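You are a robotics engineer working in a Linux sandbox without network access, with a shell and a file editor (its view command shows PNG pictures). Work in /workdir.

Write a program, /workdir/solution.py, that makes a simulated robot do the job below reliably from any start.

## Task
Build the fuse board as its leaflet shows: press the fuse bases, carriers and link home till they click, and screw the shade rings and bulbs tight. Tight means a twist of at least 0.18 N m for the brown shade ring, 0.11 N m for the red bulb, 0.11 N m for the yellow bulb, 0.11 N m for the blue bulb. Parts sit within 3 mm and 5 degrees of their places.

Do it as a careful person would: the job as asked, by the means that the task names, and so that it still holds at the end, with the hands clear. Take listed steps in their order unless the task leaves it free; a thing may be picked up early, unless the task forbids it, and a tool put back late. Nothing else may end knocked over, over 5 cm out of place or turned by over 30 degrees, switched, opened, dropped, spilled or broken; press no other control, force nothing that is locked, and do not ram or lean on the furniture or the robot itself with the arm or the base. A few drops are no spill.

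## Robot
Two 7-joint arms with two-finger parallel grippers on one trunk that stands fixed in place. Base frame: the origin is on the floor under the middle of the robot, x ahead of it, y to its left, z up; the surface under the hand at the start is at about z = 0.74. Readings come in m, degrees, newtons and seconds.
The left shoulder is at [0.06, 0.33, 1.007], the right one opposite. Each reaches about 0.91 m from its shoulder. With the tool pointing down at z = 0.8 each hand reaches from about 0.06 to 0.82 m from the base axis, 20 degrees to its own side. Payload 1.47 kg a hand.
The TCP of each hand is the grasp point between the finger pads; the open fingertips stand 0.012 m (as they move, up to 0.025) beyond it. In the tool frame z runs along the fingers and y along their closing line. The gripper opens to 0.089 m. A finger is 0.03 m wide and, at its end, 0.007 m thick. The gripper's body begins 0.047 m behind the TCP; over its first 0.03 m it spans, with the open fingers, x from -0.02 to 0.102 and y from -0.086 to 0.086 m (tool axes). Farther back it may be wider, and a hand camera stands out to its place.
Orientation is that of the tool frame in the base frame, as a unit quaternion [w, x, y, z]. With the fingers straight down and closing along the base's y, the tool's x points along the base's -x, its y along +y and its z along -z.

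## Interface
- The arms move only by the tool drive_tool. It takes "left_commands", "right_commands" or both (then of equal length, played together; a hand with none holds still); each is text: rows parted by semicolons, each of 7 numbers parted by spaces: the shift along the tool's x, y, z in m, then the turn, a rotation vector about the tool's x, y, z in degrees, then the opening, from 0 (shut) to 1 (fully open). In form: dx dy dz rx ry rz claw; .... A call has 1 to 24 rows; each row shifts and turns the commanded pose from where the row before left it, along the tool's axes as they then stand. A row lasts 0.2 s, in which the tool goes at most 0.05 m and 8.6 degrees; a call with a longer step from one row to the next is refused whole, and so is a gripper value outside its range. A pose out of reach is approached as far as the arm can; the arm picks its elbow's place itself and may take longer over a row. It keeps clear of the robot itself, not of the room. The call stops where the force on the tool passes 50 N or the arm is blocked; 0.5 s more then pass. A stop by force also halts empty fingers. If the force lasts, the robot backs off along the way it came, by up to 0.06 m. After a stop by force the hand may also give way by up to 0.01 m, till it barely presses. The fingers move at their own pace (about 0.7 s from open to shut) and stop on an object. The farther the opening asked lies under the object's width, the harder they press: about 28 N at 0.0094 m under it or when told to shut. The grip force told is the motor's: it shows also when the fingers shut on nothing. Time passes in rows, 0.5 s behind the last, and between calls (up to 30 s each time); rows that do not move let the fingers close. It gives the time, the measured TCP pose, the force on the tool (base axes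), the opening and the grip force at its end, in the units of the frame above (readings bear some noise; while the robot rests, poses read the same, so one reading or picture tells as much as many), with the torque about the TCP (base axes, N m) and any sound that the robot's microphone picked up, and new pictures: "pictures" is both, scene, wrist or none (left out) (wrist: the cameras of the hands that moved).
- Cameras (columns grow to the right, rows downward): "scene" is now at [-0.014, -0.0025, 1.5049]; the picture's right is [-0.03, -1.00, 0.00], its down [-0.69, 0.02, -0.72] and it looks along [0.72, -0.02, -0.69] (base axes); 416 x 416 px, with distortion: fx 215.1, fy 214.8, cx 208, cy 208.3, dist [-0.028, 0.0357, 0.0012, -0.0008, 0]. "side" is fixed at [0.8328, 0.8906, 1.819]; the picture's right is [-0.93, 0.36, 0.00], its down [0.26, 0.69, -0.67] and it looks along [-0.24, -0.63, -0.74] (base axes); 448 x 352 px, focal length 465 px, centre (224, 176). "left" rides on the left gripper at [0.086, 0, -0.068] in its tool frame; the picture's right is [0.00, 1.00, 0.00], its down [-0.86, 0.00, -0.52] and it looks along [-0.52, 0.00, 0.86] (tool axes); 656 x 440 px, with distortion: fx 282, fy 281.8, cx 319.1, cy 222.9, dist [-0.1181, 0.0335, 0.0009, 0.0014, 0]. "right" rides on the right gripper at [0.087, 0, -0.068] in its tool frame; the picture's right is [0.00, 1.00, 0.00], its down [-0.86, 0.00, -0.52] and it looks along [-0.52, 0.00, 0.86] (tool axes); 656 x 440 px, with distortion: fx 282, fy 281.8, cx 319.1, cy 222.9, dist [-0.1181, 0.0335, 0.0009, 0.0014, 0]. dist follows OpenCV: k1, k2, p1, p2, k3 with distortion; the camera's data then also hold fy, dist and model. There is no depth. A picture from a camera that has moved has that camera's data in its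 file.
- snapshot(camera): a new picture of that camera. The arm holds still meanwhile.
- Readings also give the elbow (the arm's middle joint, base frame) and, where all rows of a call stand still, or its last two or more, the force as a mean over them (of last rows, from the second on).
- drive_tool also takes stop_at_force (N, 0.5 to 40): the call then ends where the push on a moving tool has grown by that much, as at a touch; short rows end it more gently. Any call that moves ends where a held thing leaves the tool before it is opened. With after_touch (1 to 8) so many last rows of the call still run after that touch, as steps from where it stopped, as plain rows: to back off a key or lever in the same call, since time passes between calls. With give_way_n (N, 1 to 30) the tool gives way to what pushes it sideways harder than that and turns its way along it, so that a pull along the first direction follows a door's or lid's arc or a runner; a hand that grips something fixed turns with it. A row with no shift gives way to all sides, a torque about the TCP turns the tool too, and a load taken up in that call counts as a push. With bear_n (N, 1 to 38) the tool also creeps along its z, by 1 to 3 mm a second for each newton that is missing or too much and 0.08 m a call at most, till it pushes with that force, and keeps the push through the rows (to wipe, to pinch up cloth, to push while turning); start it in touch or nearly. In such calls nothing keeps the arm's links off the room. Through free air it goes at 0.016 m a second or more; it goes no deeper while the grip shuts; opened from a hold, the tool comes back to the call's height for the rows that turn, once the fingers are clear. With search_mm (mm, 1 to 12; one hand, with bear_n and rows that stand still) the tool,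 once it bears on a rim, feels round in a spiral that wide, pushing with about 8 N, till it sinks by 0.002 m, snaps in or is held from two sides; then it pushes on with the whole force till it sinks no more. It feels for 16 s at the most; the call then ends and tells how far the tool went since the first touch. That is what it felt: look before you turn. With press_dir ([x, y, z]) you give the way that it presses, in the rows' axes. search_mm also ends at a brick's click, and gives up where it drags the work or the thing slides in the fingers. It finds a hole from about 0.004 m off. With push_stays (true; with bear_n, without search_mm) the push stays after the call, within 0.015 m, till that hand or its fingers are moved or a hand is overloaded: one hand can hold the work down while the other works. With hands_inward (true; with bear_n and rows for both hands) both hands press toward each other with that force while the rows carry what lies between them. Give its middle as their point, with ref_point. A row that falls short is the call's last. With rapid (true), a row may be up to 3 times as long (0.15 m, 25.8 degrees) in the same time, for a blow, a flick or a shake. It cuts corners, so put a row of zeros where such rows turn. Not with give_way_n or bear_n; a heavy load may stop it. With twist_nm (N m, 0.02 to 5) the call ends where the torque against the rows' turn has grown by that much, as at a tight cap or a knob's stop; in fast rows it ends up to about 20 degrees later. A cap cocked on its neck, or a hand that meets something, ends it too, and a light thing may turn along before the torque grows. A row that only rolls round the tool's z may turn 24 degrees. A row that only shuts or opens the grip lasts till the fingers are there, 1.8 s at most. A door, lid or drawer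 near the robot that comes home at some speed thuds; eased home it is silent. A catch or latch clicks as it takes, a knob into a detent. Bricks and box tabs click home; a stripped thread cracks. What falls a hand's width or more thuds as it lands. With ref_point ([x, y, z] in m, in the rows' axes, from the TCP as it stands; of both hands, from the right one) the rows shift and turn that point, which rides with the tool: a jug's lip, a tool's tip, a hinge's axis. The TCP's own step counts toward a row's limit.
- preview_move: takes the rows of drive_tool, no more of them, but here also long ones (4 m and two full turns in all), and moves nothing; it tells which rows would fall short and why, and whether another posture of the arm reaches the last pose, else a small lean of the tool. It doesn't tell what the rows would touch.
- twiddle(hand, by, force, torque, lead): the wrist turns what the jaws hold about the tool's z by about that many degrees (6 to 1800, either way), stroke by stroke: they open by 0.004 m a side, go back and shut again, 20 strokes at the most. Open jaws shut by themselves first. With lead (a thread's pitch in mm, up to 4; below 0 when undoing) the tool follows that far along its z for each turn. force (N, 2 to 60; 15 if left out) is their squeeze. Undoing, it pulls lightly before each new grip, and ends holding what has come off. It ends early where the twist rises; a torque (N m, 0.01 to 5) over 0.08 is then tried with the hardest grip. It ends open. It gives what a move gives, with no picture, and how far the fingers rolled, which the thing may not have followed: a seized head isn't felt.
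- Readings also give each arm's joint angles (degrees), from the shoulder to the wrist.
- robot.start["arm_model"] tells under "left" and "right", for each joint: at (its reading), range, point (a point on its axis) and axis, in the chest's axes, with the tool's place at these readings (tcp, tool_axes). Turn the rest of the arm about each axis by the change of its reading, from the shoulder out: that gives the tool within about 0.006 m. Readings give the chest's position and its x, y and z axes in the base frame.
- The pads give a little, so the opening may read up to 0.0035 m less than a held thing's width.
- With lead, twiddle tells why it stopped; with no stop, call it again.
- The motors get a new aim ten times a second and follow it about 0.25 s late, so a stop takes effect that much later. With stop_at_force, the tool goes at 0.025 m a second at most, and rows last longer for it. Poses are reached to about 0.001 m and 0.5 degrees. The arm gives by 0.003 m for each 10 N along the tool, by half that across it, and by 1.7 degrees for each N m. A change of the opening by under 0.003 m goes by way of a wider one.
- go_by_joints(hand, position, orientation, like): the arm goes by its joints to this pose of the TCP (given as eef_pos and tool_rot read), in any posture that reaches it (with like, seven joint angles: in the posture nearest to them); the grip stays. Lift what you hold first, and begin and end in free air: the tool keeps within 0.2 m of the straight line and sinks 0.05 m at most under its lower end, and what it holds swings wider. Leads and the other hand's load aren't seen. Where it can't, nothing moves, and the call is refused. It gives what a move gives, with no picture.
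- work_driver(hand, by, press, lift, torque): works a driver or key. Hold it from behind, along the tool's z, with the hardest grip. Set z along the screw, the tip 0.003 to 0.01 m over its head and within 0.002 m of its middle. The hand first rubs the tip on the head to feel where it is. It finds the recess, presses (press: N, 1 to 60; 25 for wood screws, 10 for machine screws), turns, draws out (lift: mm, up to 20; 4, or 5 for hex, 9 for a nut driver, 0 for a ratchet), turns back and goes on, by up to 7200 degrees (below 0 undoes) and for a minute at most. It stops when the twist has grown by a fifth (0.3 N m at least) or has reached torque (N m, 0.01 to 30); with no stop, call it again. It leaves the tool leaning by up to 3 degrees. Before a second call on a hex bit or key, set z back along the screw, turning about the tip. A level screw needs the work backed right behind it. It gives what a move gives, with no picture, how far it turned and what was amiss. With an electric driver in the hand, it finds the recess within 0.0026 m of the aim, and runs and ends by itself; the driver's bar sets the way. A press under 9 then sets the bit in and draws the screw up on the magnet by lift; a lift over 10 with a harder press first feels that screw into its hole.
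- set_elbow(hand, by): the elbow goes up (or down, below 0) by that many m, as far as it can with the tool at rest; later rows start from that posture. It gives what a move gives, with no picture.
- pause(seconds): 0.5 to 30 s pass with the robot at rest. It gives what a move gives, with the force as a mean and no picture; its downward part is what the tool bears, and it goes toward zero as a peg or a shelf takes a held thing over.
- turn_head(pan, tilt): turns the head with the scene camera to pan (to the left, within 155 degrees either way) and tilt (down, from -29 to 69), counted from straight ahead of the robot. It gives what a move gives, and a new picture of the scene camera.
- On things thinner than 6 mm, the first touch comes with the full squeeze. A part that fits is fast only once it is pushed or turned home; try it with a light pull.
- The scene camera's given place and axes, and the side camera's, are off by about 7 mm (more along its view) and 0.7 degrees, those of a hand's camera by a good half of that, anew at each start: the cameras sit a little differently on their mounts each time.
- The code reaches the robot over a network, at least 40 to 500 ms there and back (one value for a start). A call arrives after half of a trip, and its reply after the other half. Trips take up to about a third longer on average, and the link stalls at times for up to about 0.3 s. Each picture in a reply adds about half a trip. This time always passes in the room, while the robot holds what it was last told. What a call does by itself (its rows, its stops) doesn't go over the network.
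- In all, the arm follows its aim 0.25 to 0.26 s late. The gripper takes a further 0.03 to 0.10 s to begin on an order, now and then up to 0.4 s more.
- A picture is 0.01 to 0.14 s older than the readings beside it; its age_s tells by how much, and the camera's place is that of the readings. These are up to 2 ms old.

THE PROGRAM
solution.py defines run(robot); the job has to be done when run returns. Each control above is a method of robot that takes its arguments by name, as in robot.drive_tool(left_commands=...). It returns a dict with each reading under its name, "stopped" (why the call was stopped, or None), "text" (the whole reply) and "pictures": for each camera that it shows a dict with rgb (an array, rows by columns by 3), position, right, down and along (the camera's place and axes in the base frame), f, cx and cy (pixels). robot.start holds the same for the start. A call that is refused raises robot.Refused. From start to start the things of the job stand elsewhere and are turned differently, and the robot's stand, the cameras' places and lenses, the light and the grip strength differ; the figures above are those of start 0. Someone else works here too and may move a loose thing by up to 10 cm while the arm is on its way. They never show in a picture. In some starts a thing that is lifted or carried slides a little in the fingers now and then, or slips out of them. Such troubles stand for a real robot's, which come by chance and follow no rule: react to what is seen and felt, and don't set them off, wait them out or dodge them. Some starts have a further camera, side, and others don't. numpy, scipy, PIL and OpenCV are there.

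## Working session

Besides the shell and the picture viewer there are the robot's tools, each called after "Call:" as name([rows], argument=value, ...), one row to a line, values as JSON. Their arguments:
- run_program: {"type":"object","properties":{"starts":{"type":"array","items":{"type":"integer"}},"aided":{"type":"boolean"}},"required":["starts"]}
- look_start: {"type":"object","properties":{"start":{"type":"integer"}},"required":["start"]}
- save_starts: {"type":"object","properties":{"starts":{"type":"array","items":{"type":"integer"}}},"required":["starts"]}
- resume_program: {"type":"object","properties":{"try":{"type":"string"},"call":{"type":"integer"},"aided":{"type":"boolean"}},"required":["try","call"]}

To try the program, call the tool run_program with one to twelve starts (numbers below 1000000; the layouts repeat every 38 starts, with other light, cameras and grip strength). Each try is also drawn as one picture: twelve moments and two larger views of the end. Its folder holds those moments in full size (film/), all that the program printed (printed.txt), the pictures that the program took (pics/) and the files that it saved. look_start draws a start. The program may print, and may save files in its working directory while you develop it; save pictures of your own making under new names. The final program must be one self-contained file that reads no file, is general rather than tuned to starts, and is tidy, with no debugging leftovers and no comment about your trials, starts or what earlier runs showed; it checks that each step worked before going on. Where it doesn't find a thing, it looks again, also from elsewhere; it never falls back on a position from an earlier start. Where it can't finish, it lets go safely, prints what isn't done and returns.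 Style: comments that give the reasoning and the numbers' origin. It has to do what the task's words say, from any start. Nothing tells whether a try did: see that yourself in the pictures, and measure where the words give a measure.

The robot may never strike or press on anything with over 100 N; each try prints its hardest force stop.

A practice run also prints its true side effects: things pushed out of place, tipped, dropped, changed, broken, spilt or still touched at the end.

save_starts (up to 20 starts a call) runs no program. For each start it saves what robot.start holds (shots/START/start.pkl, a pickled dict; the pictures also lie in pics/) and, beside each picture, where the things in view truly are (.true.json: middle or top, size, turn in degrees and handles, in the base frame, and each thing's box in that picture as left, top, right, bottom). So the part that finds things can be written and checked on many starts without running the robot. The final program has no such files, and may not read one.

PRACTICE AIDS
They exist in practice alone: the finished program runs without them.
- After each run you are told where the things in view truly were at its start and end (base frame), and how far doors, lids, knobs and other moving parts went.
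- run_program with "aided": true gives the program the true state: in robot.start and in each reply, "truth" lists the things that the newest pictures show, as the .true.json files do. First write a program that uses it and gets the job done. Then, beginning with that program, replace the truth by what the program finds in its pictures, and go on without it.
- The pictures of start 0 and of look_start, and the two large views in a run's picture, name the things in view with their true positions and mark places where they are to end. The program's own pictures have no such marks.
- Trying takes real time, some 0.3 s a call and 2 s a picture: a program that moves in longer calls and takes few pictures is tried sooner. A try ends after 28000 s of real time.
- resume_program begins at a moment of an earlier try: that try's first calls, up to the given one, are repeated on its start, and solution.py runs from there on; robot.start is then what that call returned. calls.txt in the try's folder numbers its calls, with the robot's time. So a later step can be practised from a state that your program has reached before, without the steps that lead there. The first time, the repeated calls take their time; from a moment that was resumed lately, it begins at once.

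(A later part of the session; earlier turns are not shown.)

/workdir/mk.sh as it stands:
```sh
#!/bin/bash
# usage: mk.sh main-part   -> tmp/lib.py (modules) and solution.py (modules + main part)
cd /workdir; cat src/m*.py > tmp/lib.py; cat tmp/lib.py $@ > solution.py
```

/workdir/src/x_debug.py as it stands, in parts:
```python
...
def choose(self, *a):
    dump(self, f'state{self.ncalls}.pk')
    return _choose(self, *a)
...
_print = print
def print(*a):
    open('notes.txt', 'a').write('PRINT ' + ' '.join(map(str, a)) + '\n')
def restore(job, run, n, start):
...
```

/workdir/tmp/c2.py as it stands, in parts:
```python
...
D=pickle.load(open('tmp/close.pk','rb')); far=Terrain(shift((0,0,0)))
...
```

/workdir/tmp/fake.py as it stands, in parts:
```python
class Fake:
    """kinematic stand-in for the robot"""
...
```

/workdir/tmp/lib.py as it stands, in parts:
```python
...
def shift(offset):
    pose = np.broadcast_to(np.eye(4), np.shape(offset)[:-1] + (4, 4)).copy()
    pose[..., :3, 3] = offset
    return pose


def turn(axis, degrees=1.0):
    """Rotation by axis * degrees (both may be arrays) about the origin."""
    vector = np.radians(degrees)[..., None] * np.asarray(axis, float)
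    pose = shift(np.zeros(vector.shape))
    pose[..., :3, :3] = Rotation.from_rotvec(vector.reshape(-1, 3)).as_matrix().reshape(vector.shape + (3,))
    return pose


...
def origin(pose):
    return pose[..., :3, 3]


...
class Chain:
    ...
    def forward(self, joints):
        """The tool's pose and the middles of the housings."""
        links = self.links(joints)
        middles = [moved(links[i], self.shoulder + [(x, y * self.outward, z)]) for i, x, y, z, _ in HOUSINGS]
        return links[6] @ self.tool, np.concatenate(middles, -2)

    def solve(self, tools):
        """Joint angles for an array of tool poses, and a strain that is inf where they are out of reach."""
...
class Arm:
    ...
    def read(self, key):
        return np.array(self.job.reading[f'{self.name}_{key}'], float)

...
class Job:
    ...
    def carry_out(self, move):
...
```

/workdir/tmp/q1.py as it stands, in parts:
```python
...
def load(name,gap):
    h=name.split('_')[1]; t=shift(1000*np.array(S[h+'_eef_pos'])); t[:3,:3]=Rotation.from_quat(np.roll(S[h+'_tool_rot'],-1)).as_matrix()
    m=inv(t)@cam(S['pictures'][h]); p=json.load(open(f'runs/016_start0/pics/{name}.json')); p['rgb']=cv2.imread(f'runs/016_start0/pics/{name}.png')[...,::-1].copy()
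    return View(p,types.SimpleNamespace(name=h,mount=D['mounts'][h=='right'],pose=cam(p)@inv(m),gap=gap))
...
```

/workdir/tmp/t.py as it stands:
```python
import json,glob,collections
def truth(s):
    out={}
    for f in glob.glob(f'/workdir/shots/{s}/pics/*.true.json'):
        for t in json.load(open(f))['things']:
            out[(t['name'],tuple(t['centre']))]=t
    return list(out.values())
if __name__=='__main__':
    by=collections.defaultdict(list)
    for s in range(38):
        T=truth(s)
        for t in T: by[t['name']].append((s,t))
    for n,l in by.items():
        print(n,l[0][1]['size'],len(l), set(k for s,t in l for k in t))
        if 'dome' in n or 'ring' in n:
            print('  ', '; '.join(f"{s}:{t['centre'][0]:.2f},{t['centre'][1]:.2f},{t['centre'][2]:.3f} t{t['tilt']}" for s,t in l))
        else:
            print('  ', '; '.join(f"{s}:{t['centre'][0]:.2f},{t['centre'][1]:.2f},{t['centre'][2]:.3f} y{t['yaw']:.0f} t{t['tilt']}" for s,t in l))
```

View /workdir/start0/pics/000_side.png

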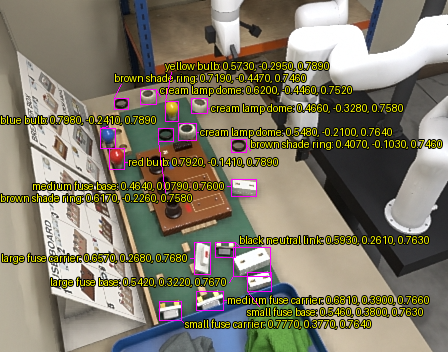

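```bash
cd /workdir; ls runs | tail -30; ls runs/017_start6 | head -30; cat runs/017_start6/notes.txt | head -120; ls tmp
```

```text
012_start16
012_start33
012_start35
013_start0
014_start16
014_start18
014_start27
014_start33
014_start35
014_start9
015_start1
015_start10
015_start11
015_start12
015_start2
015_start3
015_start33
015_start4
015_start5
015_start6
015_start7
015_start8
016_start0
017_start0
017_start3
017_start5
017_start6
018_start0
019_start0
020_start0
calls.txt
film
film.png
notes.txt
pics
printed.txt
replies.txt
solution.py
state108.pk
state137.pk
state168.pk
state192.pk
state221.pk
state238.pk
state260.pk
state278.pk
state300.pk
state333.pk
state361.pk
state389.pk
state417.pk
state443.pk
state476.pk
state504.pk
state80.pk
v108.pk
v114.pk
v12.pk
v125.pk
v137.pk
80 move large fuse base left 40.00 0.00 0.00 False 0.04
85 confirm 0.74 (0.27 0.18)
91 gap -0.10
96 grip 0.61 [-0.06  0.01  0.92] [-0.    0.19 -0.  ]
101 lowered [ 0.42 -0.37  1.75] [0.1 0.9 0.3]
102 pressed [ 0.12 -0.17  0.75] [-7.5  3.5 15.7] [-7.98  2.77 14.82] 1
108 board 0.95 [-0.71  0.19  0.  ] 0.10
108 seat 0.77 [ 0.   -0.05  0.44] 0.17
108 move medium fuse base right 70.00 12.85 0.00 False 0.15
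114 confirm 0.88 (0.21 0.24)
120 gap 0.10
125 grip 0.74 [-0.04 -0.04 -0.23] [ 0.    0.55 -0.  ]
130 lowered [ 0.51 -0.06  5.93] [ 4.1  1.5 -2.4]
131 STOP drive_tool stopped in row 2 (right hand): it sank and bears again, or is held from two sides; the commanded pose is now the measured one
131 searched [ 1.21  0.04 -0.07] 1
132 pressed [ 1.31  0.04 -0.17] [-8.7 -7.  17. ] [-7.24 -5.62 15.51] 1
137 board 0.88 [0.51 0.03 0.  ] -0.02
137 seat 0.80 [-0.  -0.   0.2] 0.08
137 move small fuse base left 56.00 0.00 0.00 False 0.01
143 confirm 0.81 (0.36 0.57)
149 gap 0.20
154 grip 0.79 [-2.27 -0.01  1.1 ] [-0.    3.89 -0.  ]
157 grip 0.83 [-0.02 -0.02  0.01] [-0.01 -0.02  0.  ]
162 lowered [0.62 0.07 1.34] [0.6 0.3 0.9]
163 pressed [ 0.82  0.77 -0.26] [-8.8  4.1 17.8] [-7.58  4.56 15.44] 1
168 board 0.79 [0.27 0.35 0.  ] -0.05
168 seat 0.85 [-0.01 -0.01  0.43] 0.28
168 move neutral link left 6.00 11.59 90.00 True 14.45
172 confirm 0.64 (0.95 0.51)
178 gap -6.00
PRINT TROUBLE the fingers did not get hold of the neutral link
192 move neutral link left 6.00 15.56 90.00 True 14.26
196 confirm 0.65 (0.93 0.07)
202 gap 1.00
208 grip 0.54 [-8.28 -0.05 -1.48] [-0.01 16.33 -0.01]
211 grip 0.64 [-9.33 -0.05 -4.37] [ -0.01 -13.98  -0.01]
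214 grip 0.61 [-0.04 -0.02 -0.03] [-0.    0.01 -0.  ]
219 down [ 0.17 -0.62  4.46]
221 move neutral link left 12.60 50.19 0.00 False 2.40
226 confirm 0.19 (5.73 1.90)
PRINT TROUBLE the neutral link is not where it was
238 move neutral link left 52.00 3.65 100.00 True 10.12
242 confirm 0.76 (1.92 0.65)
248 gap 0.20
253 grip 0.69 [-0.05 -0.03 -0.18] [-0.   -0.6   0.01]
258 down [ 1.47 -0.31 -2.62]
260 move neutral link left 12.60 50.19 0.00 False 2.40
266 confirm 0.26 (4.77 0.23)
PRINT TROUBLE the neutral link is not where it was
278 move neutral link left 52.00 3.73 100.00 True 10.06
282 confirm 0.75 (0.69 0.10)
288 gap 0.00
293 grip 0.76 [ 0.21 -0.01  0.35] [-0.01 -0.44  0.01]
298 down [ 1.15 -0.36 -1.39]
300 move neutral link left 12.60 50.19 0.00 False 2.40
306 confirm 0.53 (1.85 0.29)
312 gap 0.90
318 grip 0.61 [-10.09  -0.02   6.09] [ -0.01 -21.65  -0.01]
321 grip 0.74 [ 0.16 -0.02  0.06] [-0.01 -0.02 -0.  ]
326 lowered [-1.63  0.25 10.36] [ 0.7 -0.5  0.1]
327 STOP drive_tool stopped in row 2 (left hand): it sank and bears again, or is held from two sides; the commanded pose is now the measured one
327 searched [-11.83   1.95   2.16] 0
328 pressed [-9.33  0.65 -1.14] [-1.7  2.8 15.7] [-3.74  3.07 14.44] 0
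333 board 0.84 [ 0.78 -0.48  0.  ] -0.17
333 seat 0.56 [0.   0.02 1.44] 0.30
333 move large fuse carrier left 13.50 37.00 10.00 False 1.71
337 confirm 0.91 (1.03 0.93)
343 gap 0.70
349 grip 0.95 [-0.17  0.   -0.37] [-0.01 -0.06  0.01]
354 lowered [ 0.4   1.34 11.97] [-0.4  0.3 -0.1]
355 STOP drive_tool stopped in row 2 (left hand): it sank and bears again, or is held from two sides; the commanded pose is now the measured one
355 searched [-1.6  -0.56  0.47] 1
356 pressed [-0.9  -0.36 -0.23] [-7.9  1.3 17.7] [-6.85  1.11 15.89] 1
361 board 0.71 [-1.37 -0.06 -0.  ] 0.16
361 seat 0.69 [ 0.02 -0.04  0.42] 0.64
361 move medium fuse carrier left 13.50 0.00 0.00 False 0.02
365 confirm 0.88 (0.79 0.36)
371 gap 0.50
377 grip 0.65 [ 0.24  0.01 -0.13] [ 0.   -0.05  0.  ]
382 lowered [0.43 0.03 6.03] [ 1.4 -0.4 -2.6]
383 pressed [ 0.73  0.03 -0.47] [-8.6  3.8 16.5] [-7.23  2.6  13.35] 1
389 board 0.73 [0.16 0.51 0.  ] -0.02
389 seat 0.78 [ 0.01 -0.07  1.07] 0.84
389 move small fuse carrier left 33.30 17.78 20.00 False 3.58
394 confirm 0.80 (0.45 0.29)
400 gap 1.40
406 grip 0.86 [-0.23 -0.03 -0.25] [-0.01 -0.44 -0.  ]
411 lowered [0.93 0.16 7.34] [1.1 2.  0.7]
412 pressed [ 1.83  0.36 -1.06] [-7.1  3.6 18.8] [-3.74  2.69 13.  ] 1
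417 board 0.78 [ 0.96 -0.3   0.  ] 0.09
417 seat 0.67 [-0.    0.01  1.18] 0.06
417 move lamp dome left 57.20 0.00 0.00 False 0.00
421 confirm 0.81 (0.39 0.06)
427 gap -0.20
433 grip 0.65 [0.41 0.   0.32] [0.   0.06 0.  ]
437 lowered [0.46 0.59 0.65] [ 0.3 -0.1  0.7]
443 board 0.75 [-0.74 -0.29 -0.  ] -0.12
443 seat 0.69 [-0.02  0.04  1.01] 0.35
443 move lamp dome right 57.20 4.55 20.00 False 1.40
450 confirm 0.90 (0.42 0.07)
456 gap -1.30
462 grip 0.49 [-0.66  0.02 -1.04] [ 0.01  0.08 -0.  ]
468 lowered [ 0.78 -0.43  6.64] [ 0.6  0.  -0.5]
469 searched [ 1.08  2.17 -1.16] 0
476 board 0.78 [ 0.37  0.31 -0.  ] 0.13
476 seat 0.41 [-0.   -0.01  1.28] 0.19
476 move lamp dome right 57.20 15.85 30.00 False 1.91
481 confirm 0.95 (0.72 0.02)
487 gap -1.60
493 grip 0.58 [-0.74 -0.02 -0.62] [0.01 0.18 0.  ]
499 lowered [-0.61  0.25  2.96] [ 2.5  0.8 -0.1]
504 board 0.88 [0.29 0.14 0.  ] -0.09
504 seat 0.67 [-0.01 -0.05  0.39] 0.64
504 move shade ring left 50.00 20.00 20.00 False 2.70
510 confirm 0.70 (0.48 0.01)
516 gap -1.80
522 grip 0.70 [ 0.96 -0.02  0.72] [ 0.  -0.4  0. ]
527 lowered [-0.5  -0.2   1.45] [-0.5  1.1 -0.2]
528 start 11 False -0.03 [ 4.6 -2.4 -4.2]
530 strokes left 21 0.00
a.png
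a1.py
a2.py
a3.py
a4.py
a5.py
a6.py
a7.py
a8.py
a9.py
all7.sh
allp.sh
b.png
b.py
board_rough.pkl
c1.py
c2.py
cal.py
cal2.py
cal3.py
cal4.py
cal5.py
close.pk
col.pkl
e0.png
e1.png
e10.png
e11.png
e12.png
e13.png
e14.png
e15.png
e2.png
e3.png
e4.png
e5.png
e6.png
e7.png
e8.png
e9.png
ed.py
f.py
fake.py
g.py
g2.py
g3.py
g4.py
g5.py
k.py
k2.py
k3.py
ld.py
lib.py
m.py
mount0.npy
mount_left.npy
mount_right.npy
mount_right2.npy
o.py
o1.txt
o2.txt
p1.py
p2.py
q1.py
q2.py
q3.py
s1.py
s2.py
s3.py
t.py
v.py
```

```bash
cd /workdir; for s in 0 3 5; do echo "== $s"; grep -n -B3 -A1 "no clear\|refused\|REFUSED" runs/017_start$s/notes.txt | cut -c1-170 | head -34; done; grep -A1 "bear_n" runs/017_start6/replies.txt | cut -c1-420 | head -12
```

```text
== 0
46-251 move neutral link right 52.00 3.93 100.00 True 10.33
47-256 confirm 0.66 (0.50 0.57)
48-262 gap -0.10
49:PRINT REPLAN the right arm refused a move
50:PRINT REPLAN the right arm refused a move
51:PRINT REPLAN the right arm refused a move
52:PRINT REPLAN the right arm refused a move
53-268 move neutral link right 52.00 3.90 100.00 True 8.72
54:PRINT TROUBLE the left arm refused a move
55-PRINT fast 2 calls 268 cpu 86 sim 465.5
== 3
30-177 grip 0.67 [-0.04 -0.   -0.06] [-0.    0.25  0.  ]
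31-182 down [ 0.79 -0.35  0.24]
32-184 move neutral link right 12.60 50.19 0.00 False 2.40
33:PRINT TROUBLE the right arm refused a move
34-202 move neutral link right 31.20 30.55 20.00 False 2.56
35:PRINT TROUBLE no clear way for the right arm
36-217 move neutral link right 31.20 29.72 20.00 False 2.52
--
57-    self.travel(self.chain.forward(joints)[0], joints, terrain)
58-    ~~~~~~~~~~~^^^^^^^^^^^^^^^^^^^^^^^^^^^^^^^^^^^^^^^^^^^^^^^^
59-  File "solution.py", line 968, in travel
60:    raise Trouble(f'no clear way for the {self.name} arm')
61:<run_path>.Trouble: no clear way for the right arm
62-
== 5
47-253 grip 0.81 [0.34 0.02 0.6 ] [-0.01 -0.29  0.  ]
48-258 down [-1.31  0.   -0.45]
49-260 move neutral link right 31.20 30.19 20.00 False 2.54
50:PRINT TROUBLE no clear way for the right arm
51-276 move neutral link right 31.20 29.62 20.00 False 2.52
--
83-485 move neutral link right 52.00 4.44 100.00 True 10.20
84-490 confirm 0.87 (0.69 0.05)
85-496 gap 0.00
86:PRINT REPLAN no clear way for the right arm
87-500 grip 0.67 [-0.48  0.01 -0.36] [ 0.01  0.43 -0.  ]
--
89-507 move neutral link right 52.00 4.63 100.00 True 10.18
90-511 confirm 0.83 (0.61 0.22)
91-517 gap -0.20
92:PRINT REPLAN no clear way for the right arm
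93-521 grip 0.78 [-1.62  0.01  0.19] [-0.01  0.82  0.01]
--
95-528 move neutral link right 52.00 4.63 100.00 True 10.18
96-532 confirm 0.78 (1.54 0.02)
97-538 gap 0.00
98:PRINT REPLAN no clear way for the right arm
99-542 grip 0.75 [-1.79  0.01 -0.49] [-0.01  1.83  0.  ]
--
150-           ~~~~~~~~~~~~^^
153-Refused: row 1 steps farther than a row can; nothing moved
102 drive_tool {'bear_n': 18, 'press_dir': [0.0033631371504283013, 1.922776858119816e-05, 0.9999943444534076]} time_s: 187.3 | left joints allow a turn about the tool's z of: [190.0, -190.0] | heard: snap
103 drive_tool {} time_s: 189.3 | left joints allow a turn about the tool's z of: [190.0, -190.0]
--
131 drive_tool {'bear_n': 14, 'search_mm': 3, 'press_dir': [0.009657815187056969, -5.927322780375018e-05, 0.9999533604586249]} time_s: 236.2 | right joints allow a turn about the tool's z of: [70.0, -320.0] | the right tool went since the first touch: [0.0005, 0.0003, -0.0008] | heard: snap | stopped in row 2 (right hand): it sank and bears again, or is held from two sides; the commanded pose is now the measured one
132 drive_tool {'bear_n': 18, 'press_dir': [0.009657815187056969, -5.927322780375018e-05, 0.9999533604586249]} time_s: 239.2 | right joints allow a turn about the tool's z of: [70.0, -320.0]
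133 drive_tool {} time_s: 241.3 | right joints allow a turn about the tool's z of: [70.0, -320.0]
--
163 drive_tool {'bear_n': 18, 'press_dir': [0.06749215041792425, 0.00013916447036219545, 0.9977197954662493]} time_s: 291.2 | left joints allow a turn about the tool's z of: [130.0, -260.0] | heard: snap
164 drive_tool {} time_s: 293.6 | left joints allow a turn about the tool's z of: [130.0, -260.0]
--
327 drive_tool {'bear_n': 14, 'search_mm': 3, 'press_dir': [-0.3692577333804697, 0.00023931526033005215, 0.9293269979221109]} time_s: 573.3 | left joints allow a turn about the tool's z of: [240.0, -170.0] | the left tool went since the first touch: [-0.01, 0.0017, -0.0078] | stopped in row 2 (left hand): it sank and bears again, or is held from two sides; the commanded pose is now the measured one
328 drive_tool {'bear_n': 18, 'press_dir': [-0.3692577333804697, 0.00023931526033005215, 0.9293269979221109]} time_s: 576.2 | left joints allow a turn about the tool's z of: [250.0, -170.0]
```

```bash
cd /workdir; cat tmp/fake.py | head -80; cat tmp/p1.py; cat tmp/a7.py; cat tmp/all7.sh
```

```text
class Fake:
    """kinematic stand-in for the robot"""
    class Refused(Exception): pass
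    def __init__(s,n):
        s.start=pickle.load(open(f'shots/{n}/start.pkl','rb')); s.r=dict(s.start); s.r['stopped']=None; s.log=[]
        s.ch={h:Chain(s.start['arm_model'][h],np.array(s.start['chest position'])) for h in ('left','right')}
    def go_by_joints(s,hand,position,orientation,like):
        q0=np.array(s.r[hand+'_joint angles']); T,H=s.ch[hand].forward(np.linspace(q0,like,20)); s.log.append((hand,q0,np.array(like),origin(T),H))
        s.r=dict(s.r); s.r[hand+'_joint angles']=like; s.r[hand+'_eef_pos']=position; s.r[hand+'_tool_rot']=orientation; return s.r
    def pause(s,seconds): return s.r
    def snapshot(s,camera): return s.start if False else dict(pictures=s.start['pictures'])
exec(open('tmp/lib.py').read()); exec(open('tmp/ld.py').read()); exec(open('tmp/fake.py').read())
t0=time.time(); K=kit(); KN={k.name:k for k in K}; print(time.time()-t0,[len(k.grips) for k in K])
for s in map(int,sys.argv[1:]):
    board,F=pickle.load(open(f'data/found{s}.pk','rb')); parts=[Part(KN[n],p,q) for n,p,q in F]
    job=types.SimpleNamespace(reading=Fake(s).start); arms=[Arm(job,'left'),Arm(job,'right')]; out=[]; t0=time.time()
    for k in K:
        for h in k.homes:
            c=sorted([p for p in parts if p.kind is k and p.home is None],key=lambda p:-p.pose[1,3])
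            if not c: continue
            p=c[0]; ter=Terrain(board,[q for q in parts if q is not p]); txt=''
            for it in range(4):
                m=plan_move(arms,p,board,h,ter)
                if not m: txt+=f' NONE(l{lean(p.pose):.0f} {origin(inv(board)@p.pose).round()})'; break
                txt+=f" {m.arm.name[0]}{m.grip[0][1]:.0f}/{180-lean(p.pose@m.approach):.0f}>{180-lean(m.grip[0][0]):.0f}/{m.cost:.1f}"; p.pose=m.target
                if m.home is not None: break
            p.pose=board@h; p.home=h; out.append(''.join(w[0] for w in k.name.split())+txt)
    print(s,round(time.time()-t0),'|',' | '.join(out),flush=True)
exec(open('tmp/lib.py').read()); exec(open('tmp/ld.py').read())
K=kit(); ALL=[k for k in K for h in k.homes]
for s in map(int,sys.argv[1:]):
    t0=time.time(); board,V=load_views(f'data/{s}.pkl'); b=Terrain(board); T=truth(s)
    for v in V: v.classify(b)
    F=search(ALL,V,[-350,250,-530,425,-45,55],b,[])
    print('start',s,len(F),round(time.time()-t0,1),'missing',[k.name for k in K if sum(p.kind is k for p in F)<len(k.homes)],'maxerr',max(length(match_truth(p,T)[0]) for p in F).round(1))
    for p in F:
        d,l,tl=match_truth(p,T)
        if p.quality<0.6 or length(d)>1.7 or abs(l-tl)>6: print('   ',p.kind.name,f'{p.quality:.2f}',p.info,d,f'{l:.0f}/{tl}',origin(b.to_board@p.pose).round())
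    pickle.dump((board,[(p.kind.name,p.pose,p.quality) for p in F]),open(f'data/found{s}.pk','wb'))
cd /workdir; (python3 tmp/a7.py 0 1 2 3 4 5 6 7 8 > tmp/o1.txt 2>&1 &  python3 tmp/a7.py 9 10 11 12 16 18 27 33 35 > tmp/o2.txt 2>&1; wait); cat tmp/o1.txt tmp/o2.txt | head -70
```

```bash
cd /workdir; ls runs/017_start3/state*; sed -n 183,204p runs/017_start3/calls.txt | cut -c1-260; ls runs/017_start0/state*;  sed -n 262,270p runs/017_start0/calls.txt | cut -c1-260
```

```text
runs/017_start3/state108.pk
runs/017_start3/state134.pk
runs/017_start3/state161.pk
runs/017_start3/state184.pk
runs/017_start3/state202.pk
runs/017_start3/state217.pk
runs/017_start3/state80.pk
183 249.1 s drive_tool
184 250.7 s drive_tool
185 251.7 s go_by_joints
186 254.6 s go_by_joints
187 256.0 s drive_tool
188 257.9 s go_by_joints
189 259.2 s go_by_joints
190 261.6 s go_by_joints
191 264.8 s go_by_joints
192 265.8 s pause
193 265.9 s snapshot
194 267.8 s go_by_joints
195 268.8 s pause
196 268.9 s snapshot
197 270.1 s go_by_joints
198 271.1 s pause
199 271.2 s snapshot
200 272.5 s go_by_joints
201 273.5 s pause
202 273.6 s snapshot
203 277.0 s go_by_joints
204 278.2 s drive_tool
runs/017_start0/state107.pk
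runs/017_start0/state133.pk
runs/017_start0/state154.pk
runs/017_start0/state185.pk
runs/017_start0/state216.pk
runs/017_start0/state235.pk
runs/017_start0/state251.pk
runs/017_start0/state268.pk
runs/017_start0/state80.pk
262 445.7 s drive_tool
263 447.2 s drive_tool
264 448.7 s go_by_joints
265 450.5 s go_by_joints
266 457.7 s go_by_joints
267 459.5 s go_by_joints
268 465.5 s go_by_joints
```

```bash
cd /workdir; cat > src/x_leg.py <<'EOF'
def run(robot):
    r, s, n = open('/workdir/tmp/resume.txt').read().split()
    now = robot.start; robot.start = pickle.load(open(f'/workdir/shots/{s}/start.pkl', 'rb'))
    job = Job(robot); job.reading = now
    for a in job.arms: a.opening = a.gap
    restore(job, r, n, s)
    c = Job.call
    def call3(self, name, **kw):
        if name == 'go_by_joints': _print('ask', kw['hand'], np.round(kw['like']), np.round(kw['position'], 3))
        try: r = c(self, name, **kw)
        except self.robot.Refused as e:
            _print('  REFUSED', str(e)[:300]); raise
        if name == 'go_by_joints': _print('  got', np.round(r[kw['hand'] + '_joint angles']), r['time_s'], r['stopped'])
        return r
    Job.call = call3
    try: job.carry_out(job.choose(1))
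    except Trouble as e: _print(e)
EOF
./mk.sh src/x_debug.py src/x_leg.py; echo "017 0 251" > tmp/resume.txt
```

```text
(no output)
```

Call:
resume_program(try="017_start0", call=251, aided=true)

```text
start 0: the program ran to its end; ended at 437 s after 5 calls; force stops 0; side effects: none; picture: runs/021_start0/film.png
truly, at the start (base frame, m): cream lamp dome middle [0.548, -0.21, 0.764], turned 90.0 degrees; cream lamp dome middle [0.62, -0.446, 0.752], turned 136.0 degrees; cream lamp dome middle [0.466, -0.328, 0.758], turned -65.0 degrees; large fuse base middle [0.542, 0.322, 0.767], turned -87.0 degrees; large fuse carrier middle [0.657, 0.268, 0.768], turned 157.0 degrees; brown shade ring middle [0.407, -0.103, 0.746], turned -6.0 degrees; red bulb middle [0.792, -0.141, 0.789], turned 171.0 degrees; medium fuse base middle [0.464, 0.079, 0.76], turned -111.0 degrees; medium fuse carrier middle [0.681, 0.39, 0.766], turned 91.0 degrees; brown shade ring middle [0.719, -0.447, 0.746], turned -38.0 degrees; yellow bulb middle [0.573, -0.295, 0.789], turned 54.0 degrees; small fuse base middle [0.546, 0.38, 0.763], turned 87.0 degrees; small fuse carrier middle [0.777, 0.377, 0.764], turned -100.0 degrees; brown shade ring middle [0.617, -0.226, 0.758], turned -89.0 degrees; blue bulb middle [0.798, -0.241, 0.789], turned 164.0 degrees; black neutral link middle [0.593, 0.261, 0.763], turned 65.0 degrees
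truly, at the end (base frame, m): cream lamp dome middle [0.548, -0.21, 0.764], turned 90.0 degrees; cream lamp dome middle [0.62, -0.446, 0.752], turned 136.0 degrees; cream lamp dome middle [0.466, -0.328, 0.758], turned -65.0 degrees; large fuse base middle [0.588, 0.11, 0.797], turned -90.0 degrees; large fuse carrier middle [0.587, 0.115, 0.828], turned -89.0 degrees; brown shade ring middle [0.407, -0.103, 0.746], turned -6.0 degrees; red bulb middle [0.792, -0.141, 0.789], turned 171.0 degrees; medium fuse base middle [0.464, 0.079, 0.76], turned -111.0 degrees; medium fuse carrier middle [0.415, 0.209, 0.754], turned 98.0 degrees; brown shade ring middle [0.719, -0.447, 0.746], turned -38.0 degrees; yellow bulb middle [0.573, -0.295, 0.789], turned 54.0 degrees; small fuse base middle [0.588, -0.064, 0.793], turned 90.0 degrees; small fuse carrier middle [0.777, 0.377, 0.764], turned -100.0 degrees; brown shade ring middle [0.617, -0.226, 0.758], turned -89.0 degrees; blue bulb middle [0.798, -0.241, 0.789], turned 164.0 degrees; black neutral link middle [0.428, 0.152, 0.751], turned -29.0 degrees
ask left [ 145.   48. -150.  130.   12.   98.   92.] [0.3  0.3  1.08]
  got [ 139.   51. -147.  130.   15.   99.   88.] 431.3 None
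ask right [ 75.  52. -36.  73.  33.  68.  27.] [0.45 0.18 0.82]
  got [ 73.  51. -34.  73.  31.  68.  28.] 435.6 None
the neutral link is not where it was
```

```bash
cd /workdir; echo "017 3 184" > tmp/resume.txt
```

```text
(no output)
```

Call:
resume_program(try="017_start3", call=184, aided=true)

```text
start 3: the program ran to its end; ended at 265 s after 9 calls; force stops 0; side effects: none; picture: runs/022_start3/film.png
truly, at the start (base frame, m): cream lamp dome middle [0.511, -0.169, 0.752], turned 139.0 degrees; cream lamp dome middle [0.6, -0.448, 0.752], turned 75.0 degrees; cream lamp dome middle [0.516, -0.055, 0.758], turned -136.0 degrees; large fuse base middle [0.508, 0.219, 0.761], turned -158.0 degrees; large fuse carrier middle [0.811, 0.276, 0.773], turned -101.0 degrees; brown shade ring middle [0.67, -0.306, 0.758], turned -179.0 degrees; red bulb middle [0.721, -0.425, 0.777], turned -65.0 degrees; medium fuse base middle [0.522, 0.09, 0.753], turned -179.0 degrees; medium fuse carrier middle [0.792, 0.357, 0.771], turned 22.0 degrees; brown shade ring middle [0.539, -0.277, 0.757], turned -4.0 degrees; yellow bulb middle [0.52, -0.35, 0.777], turned 52.0 degrees; small fuse base middle [0.511, 0.339, 0.757], turned 68.0 degrees; small fuse carrier middle [0.602, 0.267, 0.764], turned -107.0 degrees; brown shade ring middle [0.824, -0.466, 0.746], turned -118.0 degrees; blue bulb middle [0.845, -0.031, 0.789], turned 98.0 degrees; black neutral link middle [0.695, 0.343, 0.763], turned 39.0 degrees
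truly, at the end (base frame, m): cream lamp dome middle [0.511, -0.169, 0.752], turned 139.0 degrees; cream lamp dome middle [0.6, -0.448, 0.752], turned 75.0 degrees; cream lamp dome middle [0.516, -0.055, 0.758], turned -136.0 degrees; large fuse base middle [0.638, 0.11, 0.797], turned -90.0 degrees; large fuse carrier middle [0.811, 0.276, 0.773], turned -101.0 degrees; brown shade ring middle [0.67, -0.306, 0.758], turned -179.0 degrees; red bulb middle [0.721, -0.425, 0.777], turned -65.0 degrees; medium fuse base middle [0.638, 0.023, 0.795], turned 90.0 degrees; medium fuse carrier middle [0.792, 0.357, 0.771], turned 22.0 degrees; brown shade ring middle [0.539, -0.277, 0.757], turned -4.0 degrees; yellow bulb middle [0.52, -0.35, 0.777], turned 52.0 degrees; small fuse base middle [0.638, -0.064, 0.793], turned -90.0 degrees; small fuse carrier middle [0.602, 0.267, 0.764], turned -107.0 degrees; brown shade ring middle [0.824, -0.466, 0.746], turned -118.0 degrees; blue bulb middle [0.845, -0.031, 0.789], turned 98.0 degrees; black neutral link middle [0.434, 0.155, 0.752], turned 149.0 degrees
ask left [ 54.  49. -39.  83.  19.  97. -19.] [0.48 0.13 0.82]
  got [ 53.  48. -37.  83.  18.  96. -18.] 255.9 None
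ask left [ 145.   48. -150.  130.   12.   98.  -18.] [0.3  0.3  1.08]
  got [ 140.   50. -148.  130.   14.   99.  -22.] 258.9 None
ask right [119.  49. -94. 111.   6.  76. -59.] [ 0.46 -0.12  1.01]
  got [118.  46. -93. 110.   4.  76. -58.] 262.0 None
ask right [ 97.  47. -40.  91.  -3.  53. -82.] [0.39 0.18 0.82]
  REFUSED it found no way there; nothing moved
ask right [108.  47. -66. 101.   1.  65. -70.] [0.47 0.02 0.91]
  got [108.  46. -66. 101.   0.  65. -70.] 264.1 None
ask right [ 97.  47. -40.  91.  -3.  53. -82.] [0.39 0.18 0.82]
  REFUSED it found no way there; nothing moved
ask right [102.  46. -53.  96.  -1.  59. -76.] [0.44 0.1  0.86]
  got [102.  46. -53.  96.  -1.  59. -76.] 265.1 None
ask right [ 97.  47. -40.  91.  -3.  53. -82.] [0.39 0.18 0.82]
  REFUSED it found no way there; nothing moved
the right arm refused a move
```

```bash
cd /workdir; cat > tmp/k4.py <<'EOF'
exec(open('tmp/lib.py').read()); exec(open('tmp/ld.py').read()); exec(open('tmp/fake.py').read())
F=Fake(3)
for h,q in (('right',[97,47,-40,91,-3,53,-82]),('left',[140,50,-148,130,14,99,-22]),('right',[102,46,-53,96,-1,59,-76])):
    T,H=F.ch[h].forward(np.array(q,float)); print(h,origin(T).round(),T[:3,2],T[:3,0]); print(H.round().tolist())
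print(F.ch['left'].range, F.ch['left'].shoulder)
EOF
python3 tmp/k4.py; ls runs/022_start3/film
```

```text
right [394. 179. 816.] [ 0.44 -0.25 -0.86] [-0.75  0.43 -0.51]
[[70.0, -209.0, 1099.0], [64.0, -86.0, 1178.0], [114.0, -107.0, 1207.0], [131.0, 45.0, 1157.0], [242.0, 108.0, 1105.0], [291.0, 157.0, 1057.0], [284.0, 241.0, 1029.0]]
left [ 302.  304. 1081.] [-0.12  0.15 -0.98] [ 0.99 -0.07 -0.13]
[[-11.0, 264.0, 1124.0], [-73.0, 183.0, 1229.0], [-90.0, 237.0, 1254.0], [52.0, 186.0, 1311.0], [164.0, 264.0, 1330.0], [246.0, 287.0, 1337.0], [331.0, 268.0, 1324.0]]
right [439. 100. 859.] [ 0.44 -0.4  -0.8 ] [-0.55  0.59 -0.59]
[[63.0, -214.0, 1106.0], [52.0, -94.0, 1188.0], [96.0, -120.0, 1224.0], [136.0, 29.0, 1174.0], [260.0, 75.0, 1135.0], [320.0, 118.0, 1092.0], [331.0, 199.0, 1058.0]]
[[-175.  175.]
 [-116.  118.]
 [-175.  175.]
 [  -3.  181.]
 [-175.  175.]
 [ -95.  178.]
 [-175.  175.]] [  59.9  330.1 1007. ]
00_0s.png
01_21s.png
02_41s.png
03_60s.png
04_78s.png
05_94s.png
06_117s.png
07_139s.png
08_165s.png
09_195s.png
10_228s.png
11_265s.png
```

View /workdir/runs/022_start3/film.png

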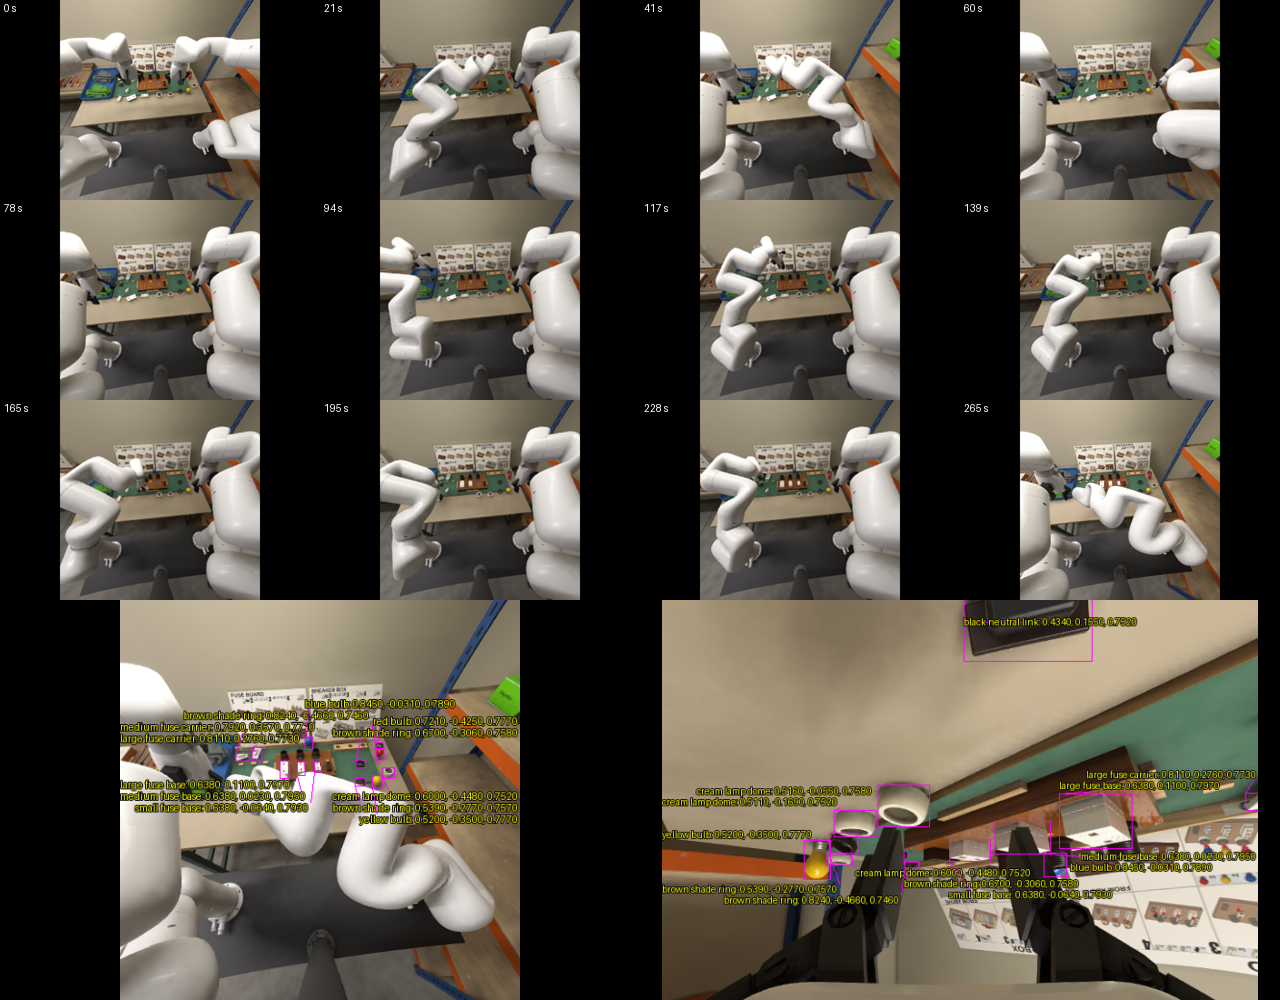

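```bash
cd /workdir; grep -h -A5 "bear_n" runs/018_start0/replies.txt runs/019_start0/replies.txt runs/021_start0/replies.txt 2>/dev/null| cut -c1-230 | head -30; cat > tmp/k4.py <<'EOF'
exec(open('tmp/lib.py').read()); exec(open('tmp/ld.py').read()); exec(open('tmp/fake.py').read())
F=Fake(3)
for q in ([145,48,-150,130,12,98,0],[145,48,-150,110,12,118,0],[150,40,-145,95,12,120,0],[150,40,-140,100,12,125,0],[155,40,-145,90,12,130,0]):
    T,H=F.ch['right'].forward(np.array(q,float)); print(q,origin(T).round(),T[:3,2]); print('    ',H.round().tolist())
EOF
python3 tmp/k4.py
```

```text
[145, 48, -150, 130, 12, 98, 0] [ 303. -300. 1082.] [-0.11 -0.15 -0.98]
     [[-14.0, -273.0, 1128.0], [-79.0, -201.0, 1237.0], [-93.0, -257.0, 1260.0], [47.0, -199.0, 1317.0], [164.0, -270.0, 1333.0], [247.0, -288.0, 1338.0], [331.0, -263.0, 1325.0]]
[145, 48, -150, 110, 12, 118, 0] [ 258. -248. 1183.] [-0.12 -0.17 -0.98]
     [[-14.0, -273.0, 1128.0], [-79.0, -201.0, 1237.0], [-93.0, -257.0, 1260.0], [15.0, -177.0, 1350.0], [128.0, -230.0, 1408.0], [206.0, -237.0, 1440.0], [288.0, -206.0, 1425.0]]
[150, 40, -145, 95, 12, 120, 0] [ 273. -190. 1234.] [-0.02 -0.19 -0.98]
     [[-2.0, -286.0, 1139.0], [-60.0, -226.0, 1259.0], [-62.0, -284.0, 1282.0], [14.0, -180.0, 1380.0], [131.0, -204.0, 1448.0], [206.0, -191.0, 1487.0], [279.0, -142.0, 1476.0]]
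[150, 40, -140, 100, 12, 125, 0] [ 244. -181. 1192.] [-0.21 -0.25 -0.95]
     [[-2.0, -284.0, 1139.0], [-60.0, -222.0, 1257.0], [-57.0, -278.0, 1283.0], [25.0, -168.0, 1367.0], [150.0, -185.0, 1423.0], [227.0, -168.0, 1453.0], [296.0, -119.0, 1426.0]]
[155, 40, -145, 90, 12, 130, 0] [ 216. -172. 1249.] [-0.09 -0.22 -0.97]
     [[-6.0, -292.0, 1139.0], [-69.0, -237.0, 1259.0], [-65.0, -295.0, 1282.0], [-10.0, -184.0, 1385.0], [103.0, -194.0, 1463.0], [172.0, -172.0, 1508.0], [239.0, -117.0, 1490.0]]
```

```bash
cd /workdir; cat > tmp/k4.py <<'EOF'
exec(open('tmp/lib.py').read()); exec(open('tmp/ld.py').read()); exec(open('tmp/fake.py').read())
F=Fake(3); c=F.ch['right']
for p in ((303,-300,1082),(300,-320,1180),(280,-320,1230),(330,-320,1230)):
    q,s=c.solve((shift(p)@turn(Y,180)@turn(Z,180))[None]); T,H=c.forward(q[0]); print(p,q.round(),s); print('    ',H.round().tolist())
for q in ([145,35,-155,110,10,105,0],[150,30,-155,105,8,105,0],[150,30,-155,100,8,110,0]):
    T,H=c.forward(np.array(q,float)); print(q,origin(T).round(),T[:3,2]); print('    ',H.round().tolist())
for s in (0,1,2,3,4,5,6,7,8,9,10,11,12,16,18,27,33,35):
    print(origin(pickle.load(open(f'data/found{s}.pk','rb'))[0]).round(),end='')
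EOF
python3 tmp/k4.py
```

```text
(303, -300, 1082) [[ 158.   49. -163.  135.   13.   93.  -10.]] [0.59]
     [[-29.0, -296.0, 1127.0], [-108.0, -245.0, 1237.0], [-120.0, -304.0, 1251.0], [16.0, -249.0, 1319.0], [136.0, -316.0, 1325.0], [220.0, -331.0, 1329.0], [303.0, -300.0, 1329.0]]
(300, -320, 1180) [[ 152.   42. -165.  115.   11.  106.  -14.]] [0.67]
     [[-13.0, -295.0, 1136.0], [-76.0, -243.0, 1257.0], [-93.0, -301.0, 1268.0], [25.0, -253.0, 1366.0], [136.0, -326.0, 1403.0], [215.0, -346.0, 1427.0], [300.0, -320.0, 1427.0]]
(280, -320, 1230) [[ 154.   40. -167.  104.    9.  115.  -13.]] [inf]
     [[-10.0, -300.0, 1140.0], [-69.0, -253.0, 1264.0], [-87.0, -312.0, 1273.0], [15.0, -260.0, 1387.0], [120.0, -330.0, 1441.0], [196.0, -347.0, 1477.0], [280.0, -320.0, 1477.0]]
(330, -320, 1230) [[ 146.   33. -161.  100.   11.  112.  -14.]] [0.52]
     [[11.0, -297.0, 1148.0], [-29.0, -248.0, 1279.0], [-48.0, -306.0, 1290.0], [62.0, -254.0, 1397.0], [169.0, -327.0, 1445.0], [245.0, -346.0, 1477.0], [330.0, -320.0, 1477.0]]
[145, 35, -155, 110, 10, 105, 0] [ 342. -311. 1169.] [-0.07 -0.06 -1.  ]
     [[9.0, -292.0, 1146.0], [-33.0, -238.0, 1274.0], [-48.0, -296.0, 1289.0], [77.0, -240.0, 1374.0], [193.0, -308.0, 1405.0], [274.0, -324.0, 1422.0], [358.0, -296.0, 1416.0]]
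[150, 30, -155, 105, 8, 105, 0] [ 361. -297. 1182.] [-0.05 -0.07 -1.  ]
     [[17.0, -303.0, 1151.0], [-21.0, -258.0, 1284.0], [-29.0, -318.0, 1297.0], [89.0, -251.0, 1386.0], [210.0, -308.0, 1417.0], [293.0, -315.0, 1435.0], [374.0, -279.0, 1429.0]]
[150, 30, -155, 100, 8, 110, 0] [ 347. -289. 1209.] [-0.06 -0.07 -1.  ]
     [[17.0, -303.0, 1151.0], [-21.0, -258.0, 1284.0], [-29.0, -318.0, 1297.0], [80.0, -248.0, 1394.0], [199.0, -302.0, 1436.0], [280.0, -308.0, 1462.0], [361.0, -271.0, 1455.0]]
[633.   5. 782.][583.   5. 782.][583.   5. 782.][683.   5. 782.][583.   5. 783.][633.   5. 782.][633.  55. 782.][583.   5. 782.][583.   5. 782.][583. -45. 783.][583.  55. 782.][583.   5. 782.][583.   5. 782.][583.   5. 781.][583.  55. 782.][633. -45. 782.][633. 105. 782.][683. -95. 782.]
```

```bash
cd /workdir; cat tmp/c1.py tmp/c2.py; python3 -c "
import pickle; D=pickle.load(open('tmp/close.pk','rb')); print(len(D)); print(D[:3])"; cat tmp/q2.py
```

```text
exec(open('tmp/lib.py').read()); exec(open('tmp/ld.py').read())
import glob,re
K={k.name:k for k in kit()}
D=[]
for run in glob.glob('runs/017_start*'):
    for l in open(run+'/notes.txt'):
        m=re.match(r'(\d+) (confirm|grip) ',l)
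        if not m: continue
        v=load_v(run[5:],m[1]); d=v.d
        if d['held']: name=d['held'][0]; pose=v.tool@inv(d['held'][1])
        else: name,pose,_=min(d['parts'],key=lambda p:length(origin(p[1])-origin(v.tool@shift(65*Z))))
        t=min([t for t in d['truth'] if t['name'].endswith(name)],key=lambda t:length(1000*np.array(t['centre'])-origin(pose)),default=None)
        ok=t is None or (length(1000*np.array(t['centre'])-origin(pose))<2.2 and abs(t['tilt']-lean(pose))<3)
        if ok and (t or m[2]=='confirm'): D.append((run[5:],m[1],name,pose,m[2]))
pickle.dump(D,open('tmp/close.pk','wb')); print(len(D),[(n,sum(d[2]==n for d in D)) for n in K])
exec(open('tmp/lib.py').read()); exec(open('tmp/ld.py').read())
D=pickle.load(open('tmp/close.pk','rb')); far=Terrain(shift((0,0,0)))
V={(r,n):load_v(r,n) for r,n,*_ in D}
def cost(shapes,names):
    tot=[];n=0
    for r,k,name,pose,typ in D:
        if name not in names: continue
        if name=='neutral link':
            n+=1
            if n%3: continue
        v=V[r,k]; sh=shapes[name]
        if typ=='grip': p,_=fit_part(sh,pose,[v],far,(6,4,3,3),(.5,.1,.5,.1,1,.1),v.tool[:3,:3])
        else: p,_=fit_part(sh,pose,[v],far,(6,4,3,3),(3,3,.2,.3,.3,3))
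        e=carried(p,sh.outline(moved(inv(p),origin(v.camera)[None])[0])); e=e[v.sees(e[:,:3])]; sl,off,st=v.match(e,3)
        tot.append(np.mean(np.minimum(st/20,1)*np.exp(-(off/0.8)**2)))
    return np.mean(tot)
def carrier(P,width,depth,plate,label):
    top=(12+P['hh']+plate)/2; top=(30+plate)/2
    boxes=[centred(width+P['dw'],depth+P['dw'],12-top,top-18),centred(P['ht'],0.65*depth+P['dl'],top-18,top+P['hh']-18)]
    blades=[centred(2,P['bw'],-top,12-top,y) for y in np.array([-0.3,0.3])*(depth+4)]
    return Shape(1,boxes+blades,roundings=(P['rp'],P['rh'],.2,.2),marks=[rectangle((0,0,top+P['lz']),P['lw'],P['ll'],3)]*label)
def base(P,width,depth,height):
    top,pitch=height/2,0.3*depth
    marks=[segment((x,y-P['l'],top+z),(x,y+P['l'],top+z),4) for y in (-pitch,pitch) for x,z in ((-P['o'],P['z']),(P['o'],P['z']),(-P['i'],P['zi']),(P['i'],P['zi']))]
    return Shape(1,[centred(width+P['dw'],depth+P['dw'],-top,top)],marks=marks,roundings=(P['r'],))
def dome(P): return Shape(1,creases=(0,1,5,6),profile=[(P['ri'],-12),(P['r0'],-12),(P['r1'],-6),(P['r2'],0),(P['r3'],6),(P['r4'],12),(P['r5'],12),(19.3,9),(25,4)])
def ring(P): return Shape(1,creases=(0,1,4,5),profile=[(P['ri'],-P['h']),(P['r1'],-P['h1']),(P['r'],-5),(P['r'],5),(P['r1'],P['h1']),(P['ri'],P['h'])])
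jobs={'c':(dict(hh=18,dw=0,ht=14,dl=0,bw=12,rp=1,rh=2,lz=.2,lw=3.8,ll=10),lambda P:{'neutral link':carrier(P,22,52,6,0),'large fuse carrier':carrier(P,38,82,8,1),'medium fuse carrier':carrier(P,31,66,8,1),'small fuse carrier':carrier(P,25,52,8,1)}),
'b':(dict(l=6.5,o=3.5,z=.8,i=1.6,zi=.3,dw=0,r=0),lambda P:{'large fuse base':base(P,40,86,30),'medium fuse base':base(P,33,70,26),'small fuse base':base(P,27,56,22)}),
'd':(dict(ri=25.3,r0=28.3,r1=28.5,r2=28.5,r3=27.9,r4=25.2,r5=19.3),lambda P:{'lamp dome':dome(P)}),
'r':(dict(ri=19.2,h=6.2,r1=24.5,h1=5.85,r=25),lambda P:{'shade ring':ring(P)})}
for j in sys.argv[1]:
    P,mk=jobs[j]; S=mk(P); best=cost(S,S); print(j,best)
    for step in (.6,.3,.3):
        for k in P:
            for sg in (1,-1):
                ok=False
                while True:
                    Q=dict(P); Q[k]+=sg*step; S=mk(Q); c=cost(S,S)
                    if c>best+0.002: P,best,ok=Q,c,True
                    else: break
                if ok: break
    print(j,round(best,3),{k:round(v,2) for k,v in P.items()},flush=True)
79
[('017_start0', '84', 'large fuse base', array([[ 5.60131026e-02,  9.98430034e-01, -4.20455647e-06,
         5.41679435e+02],
       [-9.98430034e-01,  5.60131026e-02,  6.25693423e-06,
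         3.22262387e+02],
       [ 6.48262131e-06,  3.84748515e-06,  1.00000000e+00,
         7.67704070e+02],
       [ 0.00000000e+00,  0.00000000e+00,  0.00000000e+00,
         1.00000000e+00]]), 'confirm'), ('017_start0', '94', 'large fuse base', array([[ 6.00789787e-03,  9.99974000e-01, -3.98793221e-03,
         5.87403083e+02],
       [-9.99974000e-01,  5.99189814e-03, -4.01193180e-03,
         1.11203704e+02],
       [-3.98793221e-03,  4.01193180e-03,  9.99984000e-01,
         8.21351639e+02],
       [ 0.00000000e+00,  0.00000000e+00,  0.00000000e+00,
         1.00000000e+00]]), 'grip'), ('017_start0', '113', 'small fuse base', array([[ 4.17590356e-02, -9.99127711e-01, -2.08884198e-06,
         5.45555107e+02],
       [ 9.99127711e-01,  4.17590356e-02, -5.24365730e-07,
         3.80189104e+02],
       [ 6.11136359e-07, -2.06512290e-06,  1.00000000e+00,
         7.63713343e+02],
       [ 0.00000000e+00,  0.00000000e+00,  0.00000000e+00,
         1.00000000e+00]]), 'confirm')]
exec(open('tmp/lib.py').read()); exec(open('tmp/ld.py').read())
K={k.name:k for k in kit()}; ims=[]
for a in sys.argv[1:]:
    run,n,*nm=a.split(':'); v=load_v(run,n); d=v.d
    if d['held']: k=K[d['held'][0]]; pose=v.tool@inv(d['held'][1])
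    else:
        ahead=origin(v.tool@shift(65*Z)); name,pose,_=min(d['parts'],key=lambda p:length(origin(p[1])-ahead)); k=K[name]
    im=zoom(v,k.shape,pose,110,2); cv2.putText(im,a,(4,16),0,0.55,(255,255,0),1); ims.append(im)
    if d['truth']:
        t=min([t for t in d['truth'] if t['name'].endswith(k.name)],key=lambda t:length(1000*np.array(t['centre'])-origin(pose)),default=None)
        if t: print(a,k.name,'true-exp (tool axes)',(1000*np.array(t['centre'])-origin(pose))@v.tool[:3,:3],'tilt',t['tilt'],'exp',lean(pose).round())
mosaic(ims,3)
```

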